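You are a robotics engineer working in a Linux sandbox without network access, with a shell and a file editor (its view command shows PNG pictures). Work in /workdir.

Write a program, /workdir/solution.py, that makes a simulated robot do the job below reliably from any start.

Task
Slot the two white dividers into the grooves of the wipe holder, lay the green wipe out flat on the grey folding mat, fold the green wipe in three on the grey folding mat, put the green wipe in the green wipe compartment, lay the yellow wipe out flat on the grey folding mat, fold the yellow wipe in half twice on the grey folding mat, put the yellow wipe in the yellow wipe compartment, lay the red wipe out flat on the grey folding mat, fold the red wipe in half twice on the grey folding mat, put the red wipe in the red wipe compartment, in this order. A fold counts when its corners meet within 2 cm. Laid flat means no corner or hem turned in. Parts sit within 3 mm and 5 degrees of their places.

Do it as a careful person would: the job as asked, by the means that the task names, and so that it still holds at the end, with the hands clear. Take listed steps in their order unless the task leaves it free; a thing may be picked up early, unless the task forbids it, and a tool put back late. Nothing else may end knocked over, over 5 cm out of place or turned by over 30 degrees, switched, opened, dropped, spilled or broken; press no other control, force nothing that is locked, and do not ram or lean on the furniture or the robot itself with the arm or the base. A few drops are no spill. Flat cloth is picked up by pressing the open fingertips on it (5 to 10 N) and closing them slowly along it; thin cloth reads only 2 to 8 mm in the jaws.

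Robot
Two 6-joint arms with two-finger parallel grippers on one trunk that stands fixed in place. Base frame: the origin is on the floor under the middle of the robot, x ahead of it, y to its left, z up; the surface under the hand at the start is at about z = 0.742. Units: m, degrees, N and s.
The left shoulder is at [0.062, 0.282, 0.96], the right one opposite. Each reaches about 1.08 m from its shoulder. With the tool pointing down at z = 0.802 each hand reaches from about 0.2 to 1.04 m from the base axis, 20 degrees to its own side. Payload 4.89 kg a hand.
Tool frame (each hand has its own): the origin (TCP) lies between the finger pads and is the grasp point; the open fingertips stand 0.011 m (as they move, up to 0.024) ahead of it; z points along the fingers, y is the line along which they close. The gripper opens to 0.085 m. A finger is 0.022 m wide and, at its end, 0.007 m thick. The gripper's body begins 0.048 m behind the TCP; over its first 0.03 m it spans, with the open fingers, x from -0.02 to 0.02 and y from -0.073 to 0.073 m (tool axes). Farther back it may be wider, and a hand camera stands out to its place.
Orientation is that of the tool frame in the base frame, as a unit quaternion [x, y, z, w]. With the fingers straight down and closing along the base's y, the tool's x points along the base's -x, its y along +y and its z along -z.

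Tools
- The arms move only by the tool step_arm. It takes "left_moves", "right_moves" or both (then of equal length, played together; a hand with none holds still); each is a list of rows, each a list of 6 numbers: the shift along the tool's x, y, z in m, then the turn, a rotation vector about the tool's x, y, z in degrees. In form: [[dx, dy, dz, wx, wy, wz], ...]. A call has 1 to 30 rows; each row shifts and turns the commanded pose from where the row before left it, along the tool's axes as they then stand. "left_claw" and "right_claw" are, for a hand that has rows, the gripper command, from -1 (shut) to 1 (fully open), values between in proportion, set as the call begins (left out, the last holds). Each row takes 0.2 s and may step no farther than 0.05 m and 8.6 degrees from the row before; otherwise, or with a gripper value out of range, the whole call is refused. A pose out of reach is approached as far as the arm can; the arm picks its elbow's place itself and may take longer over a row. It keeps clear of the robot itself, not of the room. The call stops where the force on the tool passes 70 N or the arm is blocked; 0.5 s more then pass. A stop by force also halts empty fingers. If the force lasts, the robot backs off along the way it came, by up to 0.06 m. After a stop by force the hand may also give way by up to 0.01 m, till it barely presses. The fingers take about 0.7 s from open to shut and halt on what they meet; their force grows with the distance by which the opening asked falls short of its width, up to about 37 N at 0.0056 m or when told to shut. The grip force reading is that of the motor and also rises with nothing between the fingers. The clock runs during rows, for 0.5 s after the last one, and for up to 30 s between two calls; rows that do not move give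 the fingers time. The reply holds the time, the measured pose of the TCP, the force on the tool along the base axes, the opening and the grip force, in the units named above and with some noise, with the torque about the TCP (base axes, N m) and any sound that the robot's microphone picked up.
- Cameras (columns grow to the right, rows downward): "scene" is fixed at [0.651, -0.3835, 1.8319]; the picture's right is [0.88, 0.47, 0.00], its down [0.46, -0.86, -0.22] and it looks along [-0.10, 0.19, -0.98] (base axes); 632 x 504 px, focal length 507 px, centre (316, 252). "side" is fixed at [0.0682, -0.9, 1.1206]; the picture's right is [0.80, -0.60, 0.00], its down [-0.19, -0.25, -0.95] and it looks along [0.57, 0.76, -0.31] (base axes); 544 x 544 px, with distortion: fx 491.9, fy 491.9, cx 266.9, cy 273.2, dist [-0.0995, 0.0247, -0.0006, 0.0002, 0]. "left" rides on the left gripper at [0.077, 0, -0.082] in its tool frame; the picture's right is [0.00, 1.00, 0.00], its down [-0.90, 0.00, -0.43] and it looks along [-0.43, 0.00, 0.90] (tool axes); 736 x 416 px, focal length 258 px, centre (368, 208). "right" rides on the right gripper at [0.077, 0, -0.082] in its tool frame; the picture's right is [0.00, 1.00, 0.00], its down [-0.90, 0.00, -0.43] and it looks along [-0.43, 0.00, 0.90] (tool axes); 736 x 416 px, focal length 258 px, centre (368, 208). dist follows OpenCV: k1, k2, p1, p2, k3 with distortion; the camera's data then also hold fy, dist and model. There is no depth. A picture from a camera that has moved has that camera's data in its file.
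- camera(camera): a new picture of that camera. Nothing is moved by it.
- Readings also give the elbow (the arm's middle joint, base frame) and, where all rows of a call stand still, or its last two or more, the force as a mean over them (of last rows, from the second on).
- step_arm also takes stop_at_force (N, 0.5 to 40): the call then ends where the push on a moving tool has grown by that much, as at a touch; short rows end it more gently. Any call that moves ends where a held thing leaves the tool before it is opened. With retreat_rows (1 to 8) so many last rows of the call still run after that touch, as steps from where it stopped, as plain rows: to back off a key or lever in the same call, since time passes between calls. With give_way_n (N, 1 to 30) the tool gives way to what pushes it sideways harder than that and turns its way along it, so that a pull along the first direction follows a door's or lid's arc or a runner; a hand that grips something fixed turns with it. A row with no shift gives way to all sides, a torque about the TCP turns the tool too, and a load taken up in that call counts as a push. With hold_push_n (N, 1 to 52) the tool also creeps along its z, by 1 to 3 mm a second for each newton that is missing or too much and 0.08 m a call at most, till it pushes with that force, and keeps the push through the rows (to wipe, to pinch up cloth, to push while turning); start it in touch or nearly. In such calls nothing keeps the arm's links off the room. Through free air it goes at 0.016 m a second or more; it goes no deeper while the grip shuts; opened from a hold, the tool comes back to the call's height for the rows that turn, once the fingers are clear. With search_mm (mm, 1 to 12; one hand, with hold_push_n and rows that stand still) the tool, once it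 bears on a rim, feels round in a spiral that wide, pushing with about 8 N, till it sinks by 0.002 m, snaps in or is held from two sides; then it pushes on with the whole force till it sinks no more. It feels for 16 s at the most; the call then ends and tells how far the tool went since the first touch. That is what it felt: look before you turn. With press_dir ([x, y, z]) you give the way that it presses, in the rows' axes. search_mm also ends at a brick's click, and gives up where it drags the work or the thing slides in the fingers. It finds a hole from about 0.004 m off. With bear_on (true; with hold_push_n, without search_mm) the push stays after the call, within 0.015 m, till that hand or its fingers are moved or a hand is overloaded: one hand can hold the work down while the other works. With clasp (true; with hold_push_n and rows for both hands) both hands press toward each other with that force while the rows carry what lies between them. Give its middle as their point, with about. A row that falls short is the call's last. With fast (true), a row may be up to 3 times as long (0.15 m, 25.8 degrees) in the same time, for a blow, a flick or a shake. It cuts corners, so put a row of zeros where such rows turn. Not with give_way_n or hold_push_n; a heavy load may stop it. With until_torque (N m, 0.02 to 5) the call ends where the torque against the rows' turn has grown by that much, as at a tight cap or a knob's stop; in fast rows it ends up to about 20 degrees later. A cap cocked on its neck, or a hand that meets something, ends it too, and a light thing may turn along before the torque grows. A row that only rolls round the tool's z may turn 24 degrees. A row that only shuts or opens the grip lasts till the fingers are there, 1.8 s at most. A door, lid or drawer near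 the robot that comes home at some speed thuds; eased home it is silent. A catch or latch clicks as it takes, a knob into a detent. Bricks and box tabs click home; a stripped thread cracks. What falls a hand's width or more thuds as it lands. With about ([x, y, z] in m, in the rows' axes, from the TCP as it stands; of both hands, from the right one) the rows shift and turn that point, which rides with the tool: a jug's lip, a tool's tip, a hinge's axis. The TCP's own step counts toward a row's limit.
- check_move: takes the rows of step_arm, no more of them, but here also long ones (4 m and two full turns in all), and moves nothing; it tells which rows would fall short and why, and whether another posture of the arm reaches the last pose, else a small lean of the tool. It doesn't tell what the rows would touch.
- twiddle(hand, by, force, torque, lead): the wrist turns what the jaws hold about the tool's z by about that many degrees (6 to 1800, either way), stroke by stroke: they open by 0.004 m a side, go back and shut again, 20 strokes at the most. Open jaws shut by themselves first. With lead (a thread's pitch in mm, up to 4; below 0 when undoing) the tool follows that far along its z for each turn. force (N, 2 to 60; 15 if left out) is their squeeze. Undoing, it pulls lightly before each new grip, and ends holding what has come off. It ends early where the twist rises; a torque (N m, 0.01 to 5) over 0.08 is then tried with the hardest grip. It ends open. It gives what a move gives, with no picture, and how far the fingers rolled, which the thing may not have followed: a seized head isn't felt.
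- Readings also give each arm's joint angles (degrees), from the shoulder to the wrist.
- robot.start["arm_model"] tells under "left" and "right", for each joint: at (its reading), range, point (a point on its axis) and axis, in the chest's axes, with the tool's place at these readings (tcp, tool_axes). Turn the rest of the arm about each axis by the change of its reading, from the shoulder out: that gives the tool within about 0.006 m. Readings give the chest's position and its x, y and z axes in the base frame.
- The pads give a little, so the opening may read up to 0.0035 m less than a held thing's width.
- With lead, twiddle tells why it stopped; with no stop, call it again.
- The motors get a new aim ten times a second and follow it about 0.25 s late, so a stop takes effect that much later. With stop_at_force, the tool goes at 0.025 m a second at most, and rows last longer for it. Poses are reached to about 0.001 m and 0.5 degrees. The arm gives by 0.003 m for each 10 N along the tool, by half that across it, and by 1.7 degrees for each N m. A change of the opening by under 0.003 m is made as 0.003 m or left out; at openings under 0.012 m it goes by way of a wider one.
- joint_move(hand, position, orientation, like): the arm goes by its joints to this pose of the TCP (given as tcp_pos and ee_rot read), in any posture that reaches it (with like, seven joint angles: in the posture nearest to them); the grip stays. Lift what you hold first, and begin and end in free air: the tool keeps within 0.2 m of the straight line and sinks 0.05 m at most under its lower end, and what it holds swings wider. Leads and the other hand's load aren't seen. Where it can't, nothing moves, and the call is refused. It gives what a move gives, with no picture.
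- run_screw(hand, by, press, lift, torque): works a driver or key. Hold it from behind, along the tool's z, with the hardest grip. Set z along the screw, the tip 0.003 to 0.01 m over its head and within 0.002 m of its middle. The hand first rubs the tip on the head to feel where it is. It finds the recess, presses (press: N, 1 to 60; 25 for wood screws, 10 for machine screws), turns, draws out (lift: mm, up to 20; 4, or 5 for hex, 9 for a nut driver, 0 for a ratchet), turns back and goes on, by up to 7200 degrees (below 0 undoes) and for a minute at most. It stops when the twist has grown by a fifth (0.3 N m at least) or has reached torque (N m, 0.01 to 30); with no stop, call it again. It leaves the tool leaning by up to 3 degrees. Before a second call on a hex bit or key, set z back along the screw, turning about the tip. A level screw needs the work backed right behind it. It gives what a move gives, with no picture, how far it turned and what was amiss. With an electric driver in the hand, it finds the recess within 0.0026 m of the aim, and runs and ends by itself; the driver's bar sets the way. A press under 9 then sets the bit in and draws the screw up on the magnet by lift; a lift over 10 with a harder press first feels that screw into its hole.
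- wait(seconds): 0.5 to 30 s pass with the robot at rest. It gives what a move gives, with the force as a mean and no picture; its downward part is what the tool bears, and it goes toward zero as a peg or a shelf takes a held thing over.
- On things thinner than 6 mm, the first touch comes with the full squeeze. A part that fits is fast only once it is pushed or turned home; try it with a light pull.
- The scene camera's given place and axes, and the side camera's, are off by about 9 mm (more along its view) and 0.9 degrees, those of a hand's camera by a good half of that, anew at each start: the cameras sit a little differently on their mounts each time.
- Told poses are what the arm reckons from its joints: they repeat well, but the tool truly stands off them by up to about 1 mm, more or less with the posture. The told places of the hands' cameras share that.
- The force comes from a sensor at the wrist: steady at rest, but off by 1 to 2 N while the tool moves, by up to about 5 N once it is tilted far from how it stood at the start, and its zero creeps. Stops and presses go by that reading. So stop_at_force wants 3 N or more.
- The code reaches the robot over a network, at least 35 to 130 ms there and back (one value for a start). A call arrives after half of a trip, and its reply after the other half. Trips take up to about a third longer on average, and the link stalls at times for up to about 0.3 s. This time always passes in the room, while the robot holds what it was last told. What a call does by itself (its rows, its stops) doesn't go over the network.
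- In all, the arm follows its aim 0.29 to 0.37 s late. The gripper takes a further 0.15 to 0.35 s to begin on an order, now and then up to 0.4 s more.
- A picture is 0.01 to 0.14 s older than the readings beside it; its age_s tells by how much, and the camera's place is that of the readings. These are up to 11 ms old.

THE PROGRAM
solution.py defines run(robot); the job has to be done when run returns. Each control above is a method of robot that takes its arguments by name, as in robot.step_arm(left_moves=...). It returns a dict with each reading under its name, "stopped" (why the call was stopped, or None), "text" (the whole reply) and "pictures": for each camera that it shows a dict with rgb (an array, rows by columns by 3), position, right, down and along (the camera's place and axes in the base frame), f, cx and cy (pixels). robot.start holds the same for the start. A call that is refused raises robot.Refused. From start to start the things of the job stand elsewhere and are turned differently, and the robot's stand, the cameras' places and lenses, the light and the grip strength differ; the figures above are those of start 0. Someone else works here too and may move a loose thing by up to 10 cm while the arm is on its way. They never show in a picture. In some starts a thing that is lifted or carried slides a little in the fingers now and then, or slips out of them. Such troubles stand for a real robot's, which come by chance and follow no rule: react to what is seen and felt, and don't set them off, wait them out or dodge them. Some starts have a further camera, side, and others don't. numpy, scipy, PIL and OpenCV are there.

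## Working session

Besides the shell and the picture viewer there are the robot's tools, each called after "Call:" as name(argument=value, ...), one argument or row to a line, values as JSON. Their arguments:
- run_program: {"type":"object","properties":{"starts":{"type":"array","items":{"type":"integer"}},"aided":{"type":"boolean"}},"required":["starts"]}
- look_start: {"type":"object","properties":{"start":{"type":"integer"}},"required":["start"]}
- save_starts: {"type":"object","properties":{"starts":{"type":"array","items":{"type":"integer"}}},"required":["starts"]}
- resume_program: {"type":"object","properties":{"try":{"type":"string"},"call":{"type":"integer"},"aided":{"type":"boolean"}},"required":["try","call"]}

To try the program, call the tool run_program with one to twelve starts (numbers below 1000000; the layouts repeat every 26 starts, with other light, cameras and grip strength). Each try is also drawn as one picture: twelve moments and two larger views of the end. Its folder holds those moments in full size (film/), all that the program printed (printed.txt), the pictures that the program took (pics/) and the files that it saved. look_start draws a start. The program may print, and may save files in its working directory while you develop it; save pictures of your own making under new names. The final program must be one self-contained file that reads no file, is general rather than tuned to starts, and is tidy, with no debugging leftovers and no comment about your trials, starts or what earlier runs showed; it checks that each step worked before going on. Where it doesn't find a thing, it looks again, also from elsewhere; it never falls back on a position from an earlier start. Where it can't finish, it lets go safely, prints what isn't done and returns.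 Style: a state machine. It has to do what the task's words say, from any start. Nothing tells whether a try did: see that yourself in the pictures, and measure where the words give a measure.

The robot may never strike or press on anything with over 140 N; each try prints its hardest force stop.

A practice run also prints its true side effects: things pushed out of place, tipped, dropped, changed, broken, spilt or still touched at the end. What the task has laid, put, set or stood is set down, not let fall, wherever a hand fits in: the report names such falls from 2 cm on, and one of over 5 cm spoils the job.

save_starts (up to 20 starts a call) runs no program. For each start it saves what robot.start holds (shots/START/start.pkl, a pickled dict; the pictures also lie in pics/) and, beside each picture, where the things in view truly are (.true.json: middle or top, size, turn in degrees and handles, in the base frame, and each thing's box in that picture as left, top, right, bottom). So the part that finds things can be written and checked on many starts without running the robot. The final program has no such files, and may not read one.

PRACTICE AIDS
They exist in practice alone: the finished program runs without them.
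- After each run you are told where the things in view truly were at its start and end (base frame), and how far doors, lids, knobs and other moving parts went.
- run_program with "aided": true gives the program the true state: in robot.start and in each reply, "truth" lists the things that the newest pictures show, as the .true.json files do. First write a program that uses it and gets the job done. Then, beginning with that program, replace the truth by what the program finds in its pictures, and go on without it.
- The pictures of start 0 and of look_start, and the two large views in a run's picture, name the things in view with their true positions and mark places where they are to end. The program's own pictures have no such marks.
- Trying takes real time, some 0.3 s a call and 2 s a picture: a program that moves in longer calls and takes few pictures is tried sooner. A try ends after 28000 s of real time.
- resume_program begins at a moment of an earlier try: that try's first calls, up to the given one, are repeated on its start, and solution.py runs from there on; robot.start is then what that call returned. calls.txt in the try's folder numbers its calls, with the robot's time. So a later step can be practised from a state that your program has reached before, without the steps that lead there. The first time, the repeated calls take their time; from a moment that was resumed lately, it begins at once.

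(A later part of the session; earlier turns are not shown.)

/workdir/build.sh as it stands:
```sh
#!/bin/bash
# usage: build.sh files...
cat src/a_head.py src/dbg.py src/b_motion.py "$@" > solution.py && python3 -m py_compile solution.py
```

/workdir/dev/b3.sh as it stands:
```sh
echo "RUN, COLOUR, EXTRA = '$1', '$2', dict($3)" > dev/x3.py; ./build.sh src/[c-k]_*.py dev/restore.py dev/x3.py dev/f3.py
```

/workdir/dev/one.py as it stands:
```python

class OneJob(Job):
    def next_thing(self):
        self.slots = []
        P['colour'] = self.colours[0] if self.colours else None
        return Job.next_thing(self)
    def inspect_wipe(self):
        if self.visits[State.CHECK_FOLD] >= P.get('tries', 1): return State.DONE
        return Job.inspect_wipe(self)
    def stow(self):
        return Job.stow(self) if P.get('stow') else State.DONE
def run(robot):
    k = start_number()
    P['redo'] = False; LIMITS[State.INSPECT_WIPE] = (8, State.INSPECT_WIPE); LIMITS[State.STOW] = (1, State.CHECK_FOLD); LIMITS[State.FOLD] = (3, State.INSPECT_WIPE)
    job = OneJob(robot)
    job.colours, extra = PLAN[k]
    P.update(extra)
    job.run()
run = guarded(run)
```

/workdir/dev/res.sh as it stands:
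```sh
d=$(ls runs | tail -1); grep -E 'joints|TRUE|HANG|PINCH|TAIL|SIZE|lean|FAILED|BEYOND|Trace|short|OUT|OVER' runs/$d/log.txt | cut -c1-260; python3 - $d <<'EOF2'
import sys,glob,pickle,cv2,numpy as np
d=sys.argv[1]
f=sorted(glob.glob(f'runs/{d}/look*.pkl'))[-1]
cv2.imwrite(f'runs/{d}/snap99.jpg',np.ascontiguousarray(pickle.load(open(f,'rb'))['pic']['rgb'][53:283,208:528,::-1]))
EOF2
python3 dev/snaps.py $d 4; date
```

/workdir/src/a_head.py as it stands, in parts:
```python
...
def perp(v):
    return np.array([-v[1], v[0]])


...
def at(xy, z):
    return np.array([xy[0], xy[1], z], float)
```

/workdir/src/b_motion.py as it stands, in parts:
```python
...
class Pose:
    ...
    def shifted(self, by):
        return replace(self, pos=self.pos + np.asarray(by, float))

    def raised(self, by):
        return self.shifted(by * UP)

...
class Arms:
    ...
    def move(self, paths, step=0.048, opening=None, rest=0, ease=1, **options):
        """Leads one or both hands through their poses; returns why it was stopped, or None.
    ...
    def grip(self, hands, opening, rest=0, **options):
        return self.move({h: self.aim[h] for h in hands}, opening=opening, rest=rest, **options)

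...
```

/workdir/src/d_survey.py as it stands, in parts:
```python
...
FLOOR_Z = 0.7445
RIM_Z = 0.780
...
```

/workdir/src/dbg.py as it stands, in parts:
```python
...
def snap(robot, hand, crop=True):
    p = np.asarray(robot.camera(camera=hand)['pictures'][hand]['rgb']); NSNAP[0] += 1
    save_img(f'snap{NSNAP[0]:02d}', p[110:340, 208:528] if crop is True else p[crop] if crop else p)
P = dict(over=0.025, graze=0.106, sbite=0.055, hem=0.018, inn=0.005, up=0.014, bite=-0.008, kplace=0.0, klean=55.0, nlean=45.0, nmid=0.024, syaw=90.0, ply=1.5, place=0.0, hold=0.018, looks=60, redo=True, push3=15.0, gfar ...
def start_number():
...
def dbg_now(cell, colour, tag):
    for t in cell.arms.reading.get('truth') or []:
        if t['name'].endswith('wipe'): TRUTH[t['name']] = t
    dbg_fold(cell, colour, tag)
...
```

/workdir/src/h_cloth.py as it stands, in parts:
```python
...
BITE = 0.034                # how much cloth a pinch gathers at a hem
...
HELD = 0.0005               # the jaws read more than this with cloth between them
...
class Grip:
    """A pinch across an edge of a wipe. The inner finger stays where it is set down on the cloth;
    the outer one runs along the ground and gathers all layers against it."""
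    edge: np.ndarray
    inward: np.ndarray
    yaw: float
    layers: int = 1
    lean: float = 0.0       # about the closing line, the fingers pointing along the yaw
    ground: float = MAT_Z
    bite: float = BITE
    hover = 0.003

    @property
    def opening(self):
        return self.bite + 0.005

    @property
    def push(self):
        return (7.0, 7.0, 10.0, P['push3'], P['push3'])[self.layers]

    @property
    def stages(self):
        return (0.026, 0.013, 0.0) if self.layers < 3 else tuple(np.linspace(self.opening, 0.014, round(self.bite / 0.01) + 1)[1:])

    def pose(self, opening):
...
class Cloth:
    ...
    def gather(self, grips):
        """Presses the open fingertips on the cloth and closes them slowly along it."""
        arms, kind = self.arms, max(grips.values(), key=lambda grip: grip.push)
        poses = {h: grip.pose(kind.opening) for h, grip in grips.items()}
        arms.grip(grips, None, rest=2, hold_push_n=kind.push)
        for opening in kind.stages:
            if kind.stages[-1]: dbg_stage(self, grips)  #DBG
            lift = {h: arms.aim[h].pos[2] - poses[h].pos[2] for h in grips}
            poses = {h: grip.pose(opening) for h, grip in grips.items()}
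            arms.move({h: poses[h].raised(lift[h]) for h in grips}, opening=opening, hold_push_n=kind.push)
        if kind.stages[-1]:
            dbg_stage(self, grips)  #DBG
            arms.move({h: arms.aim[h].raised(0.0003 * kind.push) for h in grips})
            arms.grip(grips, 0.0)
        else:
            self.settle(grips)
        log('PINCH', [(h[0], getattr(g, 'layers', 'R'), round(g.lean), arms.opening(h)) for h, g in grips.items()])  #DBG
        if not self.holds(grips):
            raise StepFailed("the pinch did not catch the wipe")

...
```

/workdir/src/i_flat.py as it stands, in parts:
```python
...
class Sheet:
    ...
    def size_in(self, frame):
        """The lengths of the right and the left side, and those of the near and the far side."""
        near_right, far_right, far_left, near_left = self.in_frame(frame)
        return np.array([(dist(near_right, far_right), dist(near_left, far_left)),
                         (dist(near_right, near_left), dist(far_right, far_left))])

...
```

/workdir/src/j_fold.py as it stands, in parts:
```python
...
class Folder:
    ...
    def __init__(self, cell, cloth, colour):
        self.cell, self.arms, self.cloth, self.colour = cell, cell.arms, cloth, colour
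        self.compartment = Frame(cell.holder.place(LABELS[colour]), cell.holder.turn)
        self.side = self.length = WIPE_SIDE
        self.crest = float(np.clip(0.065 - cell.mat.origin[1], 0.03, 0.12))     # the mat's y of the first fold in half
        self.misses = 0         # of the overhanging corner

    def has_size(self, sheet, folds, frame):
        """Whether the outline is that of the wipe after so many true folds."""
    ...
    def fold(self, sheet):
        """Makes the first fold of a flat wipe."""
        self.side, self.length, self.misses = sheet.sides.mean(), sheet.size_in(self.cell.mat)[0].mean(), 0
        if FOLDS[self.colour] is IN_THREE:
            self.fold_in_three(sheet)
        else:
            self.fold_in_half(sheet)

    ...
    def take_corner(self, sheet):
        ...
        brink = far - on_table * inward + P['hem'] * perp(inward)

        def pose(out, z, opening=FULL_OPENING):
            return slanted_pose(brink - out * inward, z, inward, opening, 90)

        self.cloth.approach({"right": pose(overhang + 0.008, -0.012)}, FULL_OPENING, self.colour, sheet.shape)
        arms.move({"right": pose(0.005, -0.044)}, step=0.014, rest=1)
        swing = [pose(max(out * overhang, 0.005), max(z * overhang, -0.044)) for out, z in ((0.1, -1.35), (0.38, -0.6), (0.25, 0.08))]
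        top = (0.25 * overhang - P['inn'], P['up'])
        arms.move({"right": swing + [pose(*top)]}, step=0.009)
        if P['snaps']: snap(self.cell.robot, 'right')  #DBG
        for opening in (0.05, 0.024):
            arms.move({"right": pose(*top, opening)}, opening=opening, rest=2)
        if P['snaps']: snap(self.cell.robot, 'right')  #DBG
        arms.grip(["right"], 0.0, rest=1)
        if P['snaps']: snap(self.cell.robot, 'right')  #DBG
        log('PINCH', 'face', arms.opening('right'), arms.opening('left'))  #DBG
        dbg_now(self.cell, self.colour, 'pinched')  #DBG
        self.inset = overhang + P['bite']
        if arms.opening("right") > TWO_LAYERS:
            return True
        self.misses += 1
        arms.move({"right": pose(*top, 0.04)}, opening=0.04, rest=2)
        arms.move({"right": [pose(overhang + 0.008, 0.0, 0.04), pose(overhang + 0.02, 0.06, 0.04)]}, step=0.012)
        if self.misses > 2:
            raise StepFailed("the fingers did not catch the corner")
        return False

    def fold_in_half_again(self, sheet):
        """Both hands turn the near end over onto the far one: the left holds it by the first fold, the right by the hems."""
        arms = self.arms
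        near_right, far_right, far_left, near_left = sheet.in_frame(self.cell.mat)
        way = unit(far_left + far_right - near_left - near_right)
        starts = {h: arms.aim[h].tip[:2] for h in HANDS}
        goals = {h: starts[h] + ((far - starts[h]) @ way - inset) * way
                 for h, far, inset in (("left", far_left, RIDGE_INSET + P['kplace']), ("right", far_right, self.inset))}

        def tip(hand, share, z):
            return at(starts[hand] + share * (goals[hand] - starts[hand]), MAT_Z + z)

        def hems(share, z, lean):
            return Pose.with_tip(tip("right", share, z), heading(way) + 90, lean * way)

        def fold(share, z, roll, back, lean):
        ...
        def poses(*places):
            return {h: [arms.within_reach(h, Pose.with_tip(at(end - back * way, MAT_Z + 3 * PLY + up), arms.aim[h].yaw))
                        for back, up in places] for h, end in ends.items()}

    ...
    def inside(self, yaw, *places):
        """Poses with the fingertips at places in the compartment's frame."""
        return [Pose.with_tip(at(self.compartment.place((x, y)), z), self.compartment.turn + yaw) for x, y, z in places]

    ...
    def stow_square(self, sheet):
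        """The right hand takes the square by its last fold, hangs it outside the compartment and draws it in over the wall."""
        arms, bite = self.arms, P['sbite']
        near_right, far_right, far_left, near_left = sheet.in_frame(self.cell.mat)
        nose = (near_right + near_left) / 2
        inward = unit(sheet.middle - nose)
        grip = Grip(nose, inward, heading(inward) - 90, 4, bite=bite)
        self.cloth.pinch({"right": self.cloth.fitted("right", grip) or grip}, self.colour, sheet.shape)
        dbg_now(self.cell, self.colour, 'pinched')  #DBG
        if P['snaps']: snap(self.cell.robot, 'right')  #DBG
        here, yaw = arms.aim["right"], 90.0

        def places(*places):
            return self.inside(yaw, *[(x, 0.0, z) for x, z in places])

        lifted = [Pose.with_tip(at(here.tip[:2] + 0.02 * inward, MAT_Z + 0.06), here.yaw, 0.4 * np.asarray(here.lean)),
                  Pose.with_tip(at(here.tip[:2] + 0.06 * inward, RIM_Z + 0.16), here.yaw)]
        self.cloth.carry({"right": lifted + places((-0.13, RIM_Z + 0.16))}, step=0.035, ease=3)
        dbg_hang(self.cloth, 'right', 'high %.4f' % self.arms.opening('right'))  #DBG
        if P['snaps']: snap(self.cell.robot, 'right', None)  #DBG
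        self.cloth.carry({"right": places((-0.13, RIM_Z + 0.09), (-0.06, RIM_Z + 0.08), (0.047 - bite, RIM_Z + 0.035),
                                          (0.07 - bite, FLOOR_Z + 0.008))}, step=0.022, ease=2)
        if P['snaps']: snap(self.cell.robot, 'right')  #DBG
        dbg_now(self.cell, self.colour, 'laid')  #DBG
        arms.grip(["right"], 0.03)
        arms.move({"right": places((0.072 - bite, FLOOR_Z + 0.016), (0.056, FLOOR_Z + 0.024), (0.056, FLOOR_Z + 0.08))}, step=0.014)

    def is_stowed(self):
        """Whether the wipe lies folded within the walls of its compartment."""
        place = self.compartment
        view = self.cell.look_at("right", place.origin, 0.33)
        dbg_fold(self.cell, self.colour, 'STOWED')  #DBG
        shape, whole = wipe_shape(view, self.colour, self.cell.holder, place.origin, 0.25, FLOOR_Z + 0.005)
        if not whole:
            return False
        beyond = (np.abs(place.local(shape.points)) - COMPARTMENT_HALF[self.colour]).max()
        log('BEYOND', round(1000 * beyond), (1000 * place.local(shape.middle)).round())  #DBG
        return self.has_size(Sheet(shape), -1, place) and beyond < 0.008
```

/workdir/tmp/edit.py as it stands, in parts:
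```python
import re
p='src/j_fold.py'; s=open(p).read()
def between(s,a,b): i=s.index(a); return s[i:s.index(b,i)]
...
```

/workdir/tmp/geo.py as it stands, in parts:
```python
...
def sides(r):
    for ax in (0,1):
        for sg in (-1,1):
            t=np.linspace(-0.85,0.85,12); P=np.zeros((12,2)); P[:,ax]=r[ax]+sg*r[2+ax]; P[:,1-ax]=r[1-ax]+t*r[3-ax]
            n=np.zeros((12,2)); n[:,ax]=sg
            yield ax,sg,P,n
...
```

View /workdir/tmp/v.png

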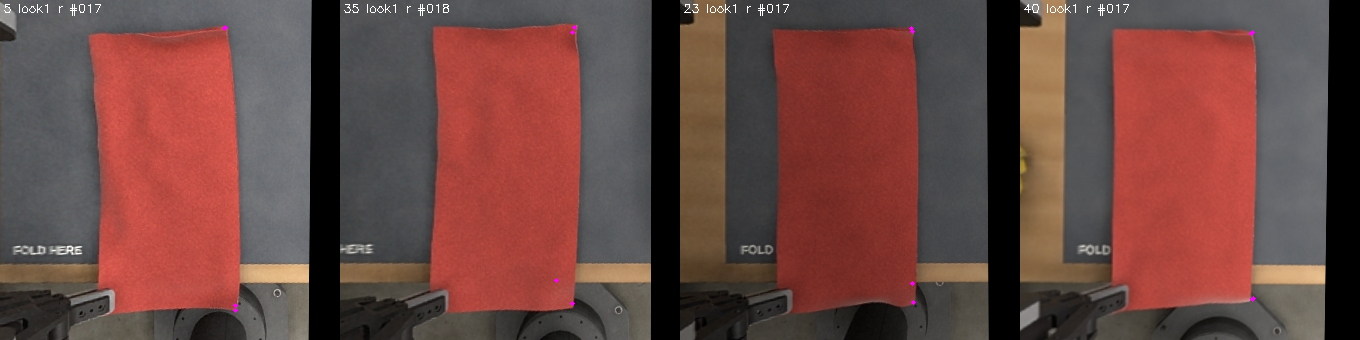

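```bash
cd /workdir && grep -h 'out of reach' runs/120_start*/log.txt | cut -c100-330 | sed 's/.*\["//' | sort | uniq -c | sort -rn | head -3; grep -E 'STATE STOW' runs/120_start15/log.txt runs/120_start24/log.txt; tail -22 runs/120_start15/calls.txt | head -6 | cut -c1-80; cat dev/f3.py dev/snaps.py
```

```text
      2 ight hand out of reach, approached as far as the arm can: row 3 (row 3: the arm would meet the robot's body; short by 0.013 m and 0.0 degrees)"]
      2 ight hand out of reach, approached as far as the arm can: row 2 (row 2: the arm would meet the robot's body; short by 0.005 m and 0.0 degrees)"]
      1 t hand out of reach, approached as far as the arm can: row 4 (row 4: the arm would meet the robot's body; short by 0.004 m and 0.0 degrees)"]
runs/120_start15/log.txt:[  500] STATE STOW ['red'] 160
runs/120_start24/log.txt:[  584] STATE STOW ['red'] 218
93 160.0 s step_arm
94 160.0 s camera
95 161.5 s step_arm
96 161.5 s camera
97 162.7 s step_arm
98 164.0 s step_arm
def run(robot):
    cell = restore(robot, RUN); job = Job.__new__(Job)
    job.cell, job.cloth, job.dividers = cell, Cloth(cell), Dividers(cell)
    job.slots, job.colours, job.visits, job.previous, job.folds = [], [COLOUR], Counter(), None, 2
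    P.update(colour=COLOUR, snaps=True, redo=False, **EXTRA); LIMITS[State.INSPECT_WIPE] = (0, State.INSPECT_WIPE); LIMITS[State.STOW] = (1, State.CHECK_FOLD)
    job.next_thing(); job.folder.side = 0.275
    job.run(State.CHECK_FOLD)
run = guarded(run)
import sys,glob,cv2,numpy as np
d=sys.argv[1]; per=int(sys.argv[2]) if len(sys.argv)>2 else 4; fx=float(sys.argv[3]) if len(sys.argv)>3 else 1.25
fs=sorted(glob.glob(f'runs/{d}/snap*.jpg'))
ims=[cv2.resize(cv2.imread(f),(int(320*fx),int(230*fx))) for f in fs]
while len(ims)%per: ims.append(ims[0]*0)
cv2.imwrite('tmp/v.png',np.vstack([np.hstack(ims[i:i+per]) for i in range(0,len(ims),per)]))
```

```bash
cd /workdir && python3 - <<'EOF'
p='src/j_fold.py'; s=open(p).read()
s=s.replace('''(0.056, FLOOR_Z + 0.024), (0.056, FLOOR_Z + 0.08))}, step=0.014)
''','''(0.056, FLOOR_Z + 0.024), (0.056, FLOOR_Z + 0.04))}, step=0.014)
        dbg_now(self.cell, self.colour, 'freed')  #DBG
        if P['snaps']: snap(self.cell.robot, 'right')  #DBG
        low = FLOOR_Z + P['iron']
        arms.grip(["right"], 0.0)
        arms.move({"right": self.inside(yaw, (0.045, 0.0, FLOOR_Z + 0.03), (0.04, 0.005, low), (-0.01, 0.025, low))}, step=0.012)
        dbg_now(self.cell, self.colour, 'half')  #DBG
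        if P['snaps']: snap(self.cell.robot, 'right')  #DBG
        arms.move({"right": self.inside(yaw, (-0.052, 0.052, low), (-0.052, 0.052, FLOOR_Z + 0.08))}, step=0.012)
''')
open(p,'w').write(s)
p='src/dbg.py'; s=open(p).read()
s=s.replace("P = dict(over","P = dict(iron=0.007, over")
open(p,'w').write(s)
EOF
bash dev/b3.sh 120_start15 red "sbite=0.06, film='r'"
```

```text
(no output)
```

Call:
resume_program(
  try="120_start15",
  call=94,
  aided=true,
)

```text
start 15: the program ran to its end; ended at 206 s after 37 calls; force stops 0; side effects: none; picture: runs/121_start15/film.png
truly, at the start (base frame, m): white divider middle [0.801, -0.465, 0.78], turned -90.0 degrees; white divider middle [0.845, -0.465, 0.78], turned -90.0 degrees; green wipe middle [0.879, -0.055, 0.755], its own corners [[0.899, -0.019, 0.741], [0.836, 0.044, 0.754], [0.821, -0.149, 0.741], [0.955, -0.166, 0.743]], 35% lying open; grey folding mat top [0.588, -0.105, 0.741], turned -90.0 degrees; green wipe compartment top [0.694, -0.473, 0.744], turned -90.0 degrees; yellow wipe middle [0.502, 0.266, 0.754], its own corners [[0.509, 0.233, 0.741], [0.572, 0.181, 0.751], [0.485, 0.322, 0.751], [0.422, 0.372, 0.742]], 31% lying open; yellow wipe compartment top [0.532, -0.387, 0.744], turned -90.0 degrees; red wipe middle [0.824, 0.271, 0.757], its own corners [[0.801, 0.282, 0.741], [0.737, 0.229, 0.759], [0.847, 0.274, 0.764], [0.929, 0.318, 0.744]], 28% lying open; red wipe compartment top [0.532, -0.559, 0.744], turned -90.0 degrees
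truly, at the end (base frame, m): white divider middle [0.801, -0.465, 0.78], turned -90.0 degrees; white divider middle [0.845, -0.465, 0.78], turned -90.0 degrees; green wipe middle [0.879, -0.055, 0.755], its own corners [[0.899, -0.019, 0.741], [0.836, 0.044, 0.754], [0.821, -0.149, 0.741], [0.955, -0.166, 0.743]], 35% lying open; grey folding mat top [0.588, -0.105, 0.741], turned -90.0 degrees; green wipe compartment top [0.694, -0.473, 0.744], turned -90.0 degrees; yellow wipe middle [0.502, 0.266, 0.754], its own corners [[0.509, 0.233, 0.741], [0.572, 0.181, 0.751], [0.485, 0.322, 0.751], [0.422, 0.372, 0.742]], 31% lying open; yellow wipe compartment top [0.532, -0.387, 0.744], turned -90.0 degrees; red wipe middle [0.512, -0.541, 0.751], its own corners [[0.449, -0.485, 0.75], [0.482, -0.48, 0.75], [0.449, -0.485, 0.763], [0.449, -0.483, 0.76]], 24% lying open; red wipe compartment top [0.532, -0.559, 0.744], turned -90.0 degrees
Done.
```

```bash
cd /workdir && bash dev/res.sh | head -40
```

```text
[  368] TRUE look2 r 0.26 61,-6,1 67,-4,12 71,-1,14 69,-4,11 max2d 11 3d 17
[  368] OUT [[-73, -13], [73, -5], [65, 134], [-72, 130]]
[  368] SIZE 2 [[9.0, -0.0], [6.0, 2.0]] miss [1. 3. 1. 1.] dent [0. 1. 1. 1.]
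[  425] PINCH [('r', 4, 0, 0.0079)]
[  425] TRUE pinched r 0.21 61,-6,1 64,-4,10 71,-1,14 69,-3,12 max2d 11 3d 17
[  461] HANG high 0.0053 5,58,-104 -18,64,-80 -20,58,-99 -17,58,-98
[  482] TRUE laid r 0.18 -122,-389,7 -106,-386,11 -118,-390,16 -117,-386,15 max2d 16 3d 17
[  497] TRUE freed r 0.26 -122,-388,6 -99,-383,9 -117,-389,18 -116,-385,17 max2d 24 3d 24
[  507] TRUE half r 0.24 -140,-384,6 -127,-377,7 -139,-386,18 -139,-382,17 max2d 15 3d 19
[  524] TRUE STOWED r 0.24 -140,-381,9 -107,-376,9 -140,-381,22 -140,-379,19 max2d 33 3d 36
[  524] BEYOND 10 [-18.  16.]
[  524] SIZE -1 [[-15.0, -3.0], [7.0, 7.0]] miss [7. 4. 2. 7.] dent [1. 0. 1. 4.]
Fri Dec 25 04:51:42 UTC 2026
```

View /workdir/tmp/v.png

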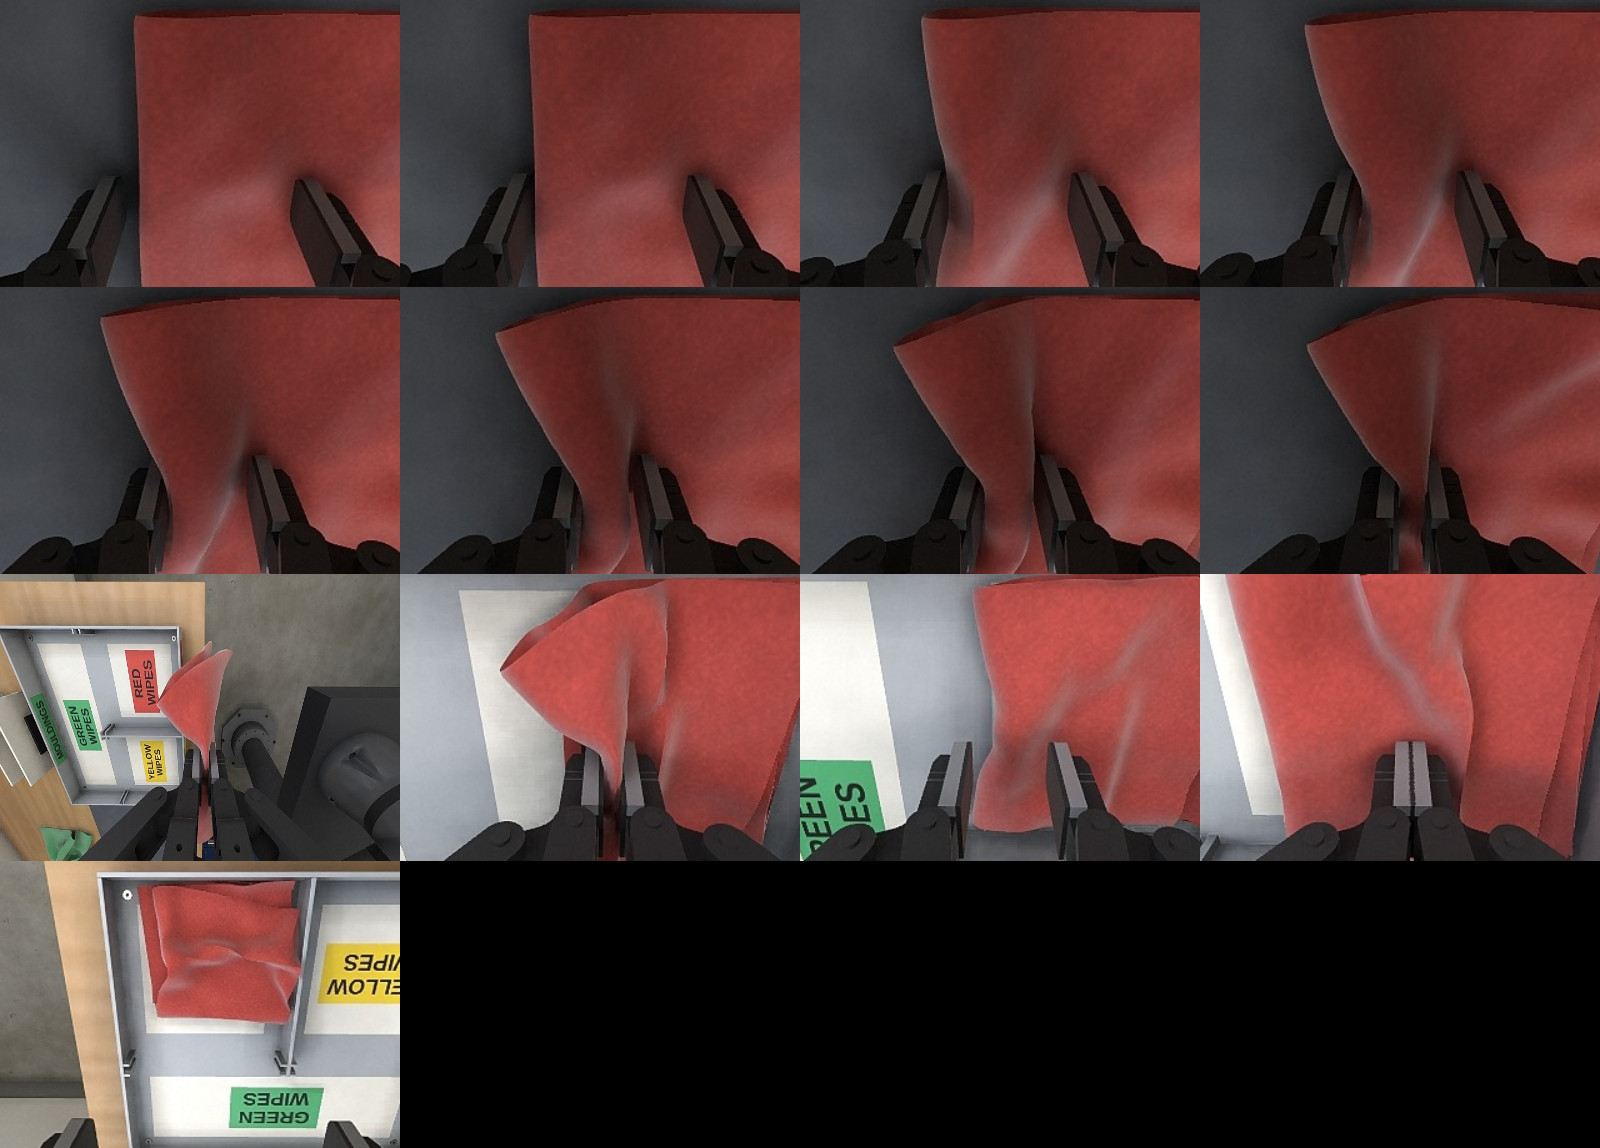

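```bash
cd /workdir && python3 - <<'EOF'
p='src/j_fold.py'; s=open(p).read()
i=s.index("        arms.move({\"right\": places((0.072 - bite"); j=s.index("    def is_stowed")
s=s[:i]+'''        arms.move({"right": places((0.07 - bite, FLOOR_Z + 0.035), (0.07 - bite, FLOOR_Z + 0.08))}, step=0.014)

'''+s[j:]
s=s.replace("4, bite=bite)","4, bite=bite, tug=P['tug'])")
open(p,'w').write(s)
p='src/h_cloth.py'; s=open(p).read()
s=s.replace('''    bite: float = BITE
    hover = 0.003
''','''    bite: float = BITE
    tug: float = 0.0        # so far the inner finger first draws the top layer inward, which curls a fold up
    hover = 0.003
''')
s=s.replace("return self.bite + 0.005","return self.bite + 0.005 + self.tug")
s=s.replace('''        return (0.026, 0.013, 0.0) if self.layers < 3 else tuple(np.linspace(self.opening, 0.014, round(self.bite / 0.01) + 1)[1:])
''','''        if self.layers < 3:
            return 0.026, 0.013, 0.0
        return tuple(np.linspace(self.opening, 0.014, round(self.bite / 0.01) + 1)[0 if self.tug else 1:])
''')
s=s.replace('''            poses = {h: grip.pose(opening) for h, grip in grips.items()}
            arms.move({h: poses[h].raised(lift[h])''','''            poses = {h: grip.pose(opening).shifted(at(grip.tug * grip.inward, 0.0) if getattr(grip, 'tug', 0) else 0.0) for h, grip in grips.items()}
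            arms.move({h: poses[h].raised(lift[h])''')
open(p,'w').write(s)
p='src/dbg.py'; s=open(p).read()
s=s.replace("iron=0.007,","tug=0.008,").replace("sbite=0.055","sbite=0.045")
open(p,'w').write(s)
EOF
bash dev/b3.sh 120_start15 red "sbite=0.045, tug=0.008, film='r'"
```

```text
(no output)
```

Call:
resume_program(
  try="120_start15",
  call=94,
  aided=true,
)

```text
start 15: the program ran to its end; ended at 195 s after 30 calls; force stops 0; side effects: none; picture: runs/122_start15/film.png
truly, at the start (base frame, m): white divider middle [0.801, -0.465, 0.78], turned -90.0 degrees; white divider middle [0.845, -0.465, 0.78], turned -90.0 degrees; green wipe middle [0.879, -0.055, 0.755], its own corners [[0.899, -0.019, 0.741], [0.836, 0.044, 0.754], [0.821, -0.149, 0.741], [0.955, -0.166, 0.743]], 35% lying open; grey folding mat top [0.588, -0.105, 0.741], turned -90.0 degrees; green wipe compartment top [0.694, -0.473, 0.744], turned -90.0 degrees; yellow wipe middle [0.502, 0.266, 0.754], its own corners [[0.509, 0.233, 0.741], [0.572, 0.181, 0.751], [0.485, 0.322, 0.751], [0.422, 0.372, 0.742]], 31% lying open; yellow wipe compartment top [0.532, -0.387, 0.744], turned -90.0 degrees; red wipe middle [0.824, 0.271, 0.757], its own corners [[0.801, 0.282, 0.741], [0.737, 0.229, 0.759], [0.847, 0.274, 0.764], [0.929, 0.318, 0.744]], 28% lying open; red wipe compartment top [0.532, -0.559, 0.744], turned -90.0 degrees
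truly, at the end (base frame, m): white divider middle [0.801, -0.465, 0.78], turned -90.0 degrees; white divider middle [0.845, -0.465, 0.78], turned -90.0 degrees; green wipe middle [0.879, -0.055, 0.755], its own corners [[0.899, -0.019, 0.741], [0.836, 0.044, 0.754], [0.821, -0.149, 0.741], [0.955, -0.166, 0.743]], 35% lying open; grey folding mat top [0.588, -0.105, 0.741], turned -90.0 degrees; green wipe compartment top [0.694, -0.473, 0.744], turned -90.0 degrees; yellow wipe middle [0.502, 0.266, 0.754], its own corners [[0.509, 0.233, 0.741], [0.572, 0.181, 0.751], [0.485, 0.322, 0.751], [0.422, 0.372, 0.742]], 31% lying open; yellow wipe compartment top [0.532, -0.387, 0.744], turned -90.0 degrees; red wipe middle [0.545, -0.555, 0.75], its own corners [[0.485, -0.49, 0.748], [0.475, -0.492, 0.755], [0.481, -0.489, 0.754], [0.486, -0.487, 0.752]], 24% lying open; red wipe compartment top [0.532, -0.559, 0.744], turned -90.0 degrees
Done.
```

```bash
cd /workdir && bash dev/res.sh | head -40; python3 dev/snaps.py $(ls runs | tail -1) 6 0.8
```

```text
[    2] TRUE look2 r 0.26 61,-6,1 67,-4,12 71,-1,14 69,-4,11 max2d 11 3d 17
[    2] OUT [[-73, -13], [73, -5], [65, 134], [-72, 130]]
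[    2] SIZE 2 [[9.0, -0.0], [6.0, 2.0]] miss [1. 3. 0. 0.] dent [0. 1. 1. 1.]
[   59] PINCH [('r', 4, 0, 0.0067)]
[   59] TRUE pinched r 0.21 61,-6,1 70,-4,11 73,-1,12 70,-3,9 max2d 13 3d 17
[   96] HANG high 0.0055 3,60,-100 -18,60,-95 -18,55,-98 -16,59,-95
[  121] TRUE laid r 0.18 -104,-386,6 -119,-392,11 -107,-386,12 -102,-383,10 max2d 19 3d 19
[  136] TRUE STOWED r 0.24 -104,-386,7 -114,-388,14 -108,-385,13 -103,-383,11 max2d 12 3d 12
[  136] BEYOND -2 [12.  2.]
[  136] SIZE -1 [[-2.0, -4.0], [-1.0, 1.0]] miss [3. 1. 1. 0.] dent [1. 1. 1. 1.]
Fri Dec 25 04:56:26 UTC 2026
```

View /workdir/tmp/v.png

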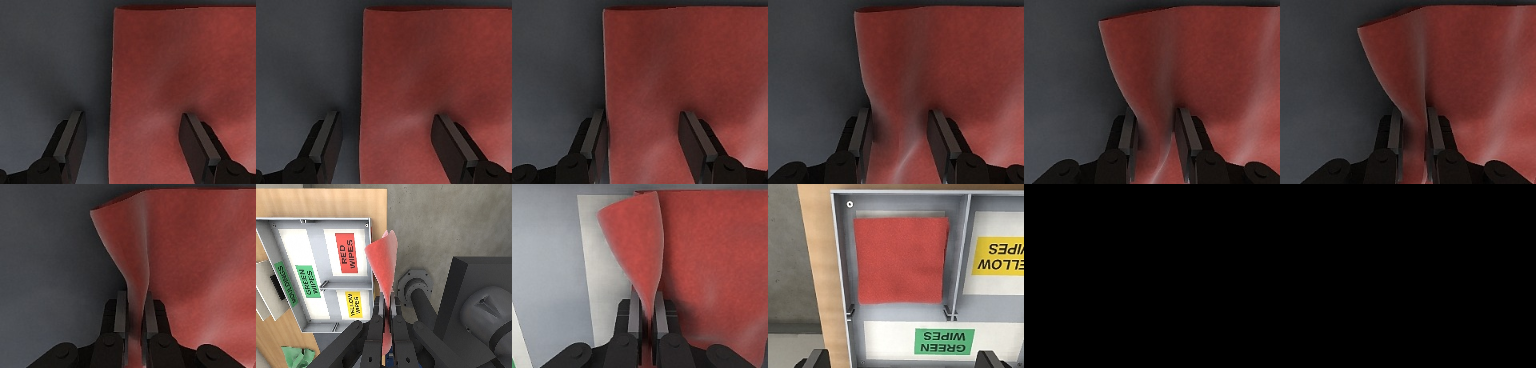

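```bash
cd /workdir && python3 - <<'EOF'
p='src/j_fold.py'; s=open(p).read()
s=s.replace("(0.047 - bite, RIM_Z + 0.035)","(0.04 - bite, RIM_Z + 0.035)").replace("0.07 - bite","0.063 - bite")
s=s.replace("top = (0.25 * overhang - P['inn'], P['up'])","top = (0.25 * overhang - P['inn'], 0.004 if self.curled_up else P['up'])")
s=s.replace('''        self.misses += 1
''','''        self.misses += 1
        self.curled_up = arms.opening("right") < HELD and not self.curled_up
''')
s=s.replace('''        self.misses = 0         # of the overhanging corner
''','''        self.misses = 0         # of the overhanging corner
        self.curled_up = False  # it stood too high for the fingers at the last miss
''')
s=s.replace('''        self.side, self.length, self.misses = sheet.sides.mean(), sheet.size_in(self.cell.mat)[0].mean(), 0
''','''        self.side, self.length = sheet.sides.mean(), sheet.size_in(self.cell.mat)[0].mean()
        self.misses, self.curled_up = 0, False
''')
s=s.replace("((far - starts[h]) @ way - inset) * way\n","((far - starts[h]) @ way - inset) * way - P['aside'] * perp(way)\n")
open(p,'w').write(s)
p='src/dbg.py'; s=open(p).read()
s=s.replace("tug=0.008,","tug=0.008, aside=0.003,").replace("bite=-0.008","bite=-0.003").replace("kplace=0.0,","kplace=0.004,")
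open(p,'w').write(s)
EOF
cat > dev/plan.py <<'EOF'
PLAN = {k: (['yellow'], dict(stow=True, tug=b)) for k, b in zip((2, 3, 4, 6, 7, 10, 11, 12, 13, 16, 17, 20), (0.008, 0.006) * 6)}
EOF
./build.sh src/[c-k]_*.py dev/plan.py dev/one.py
```

```text
(no output)
```

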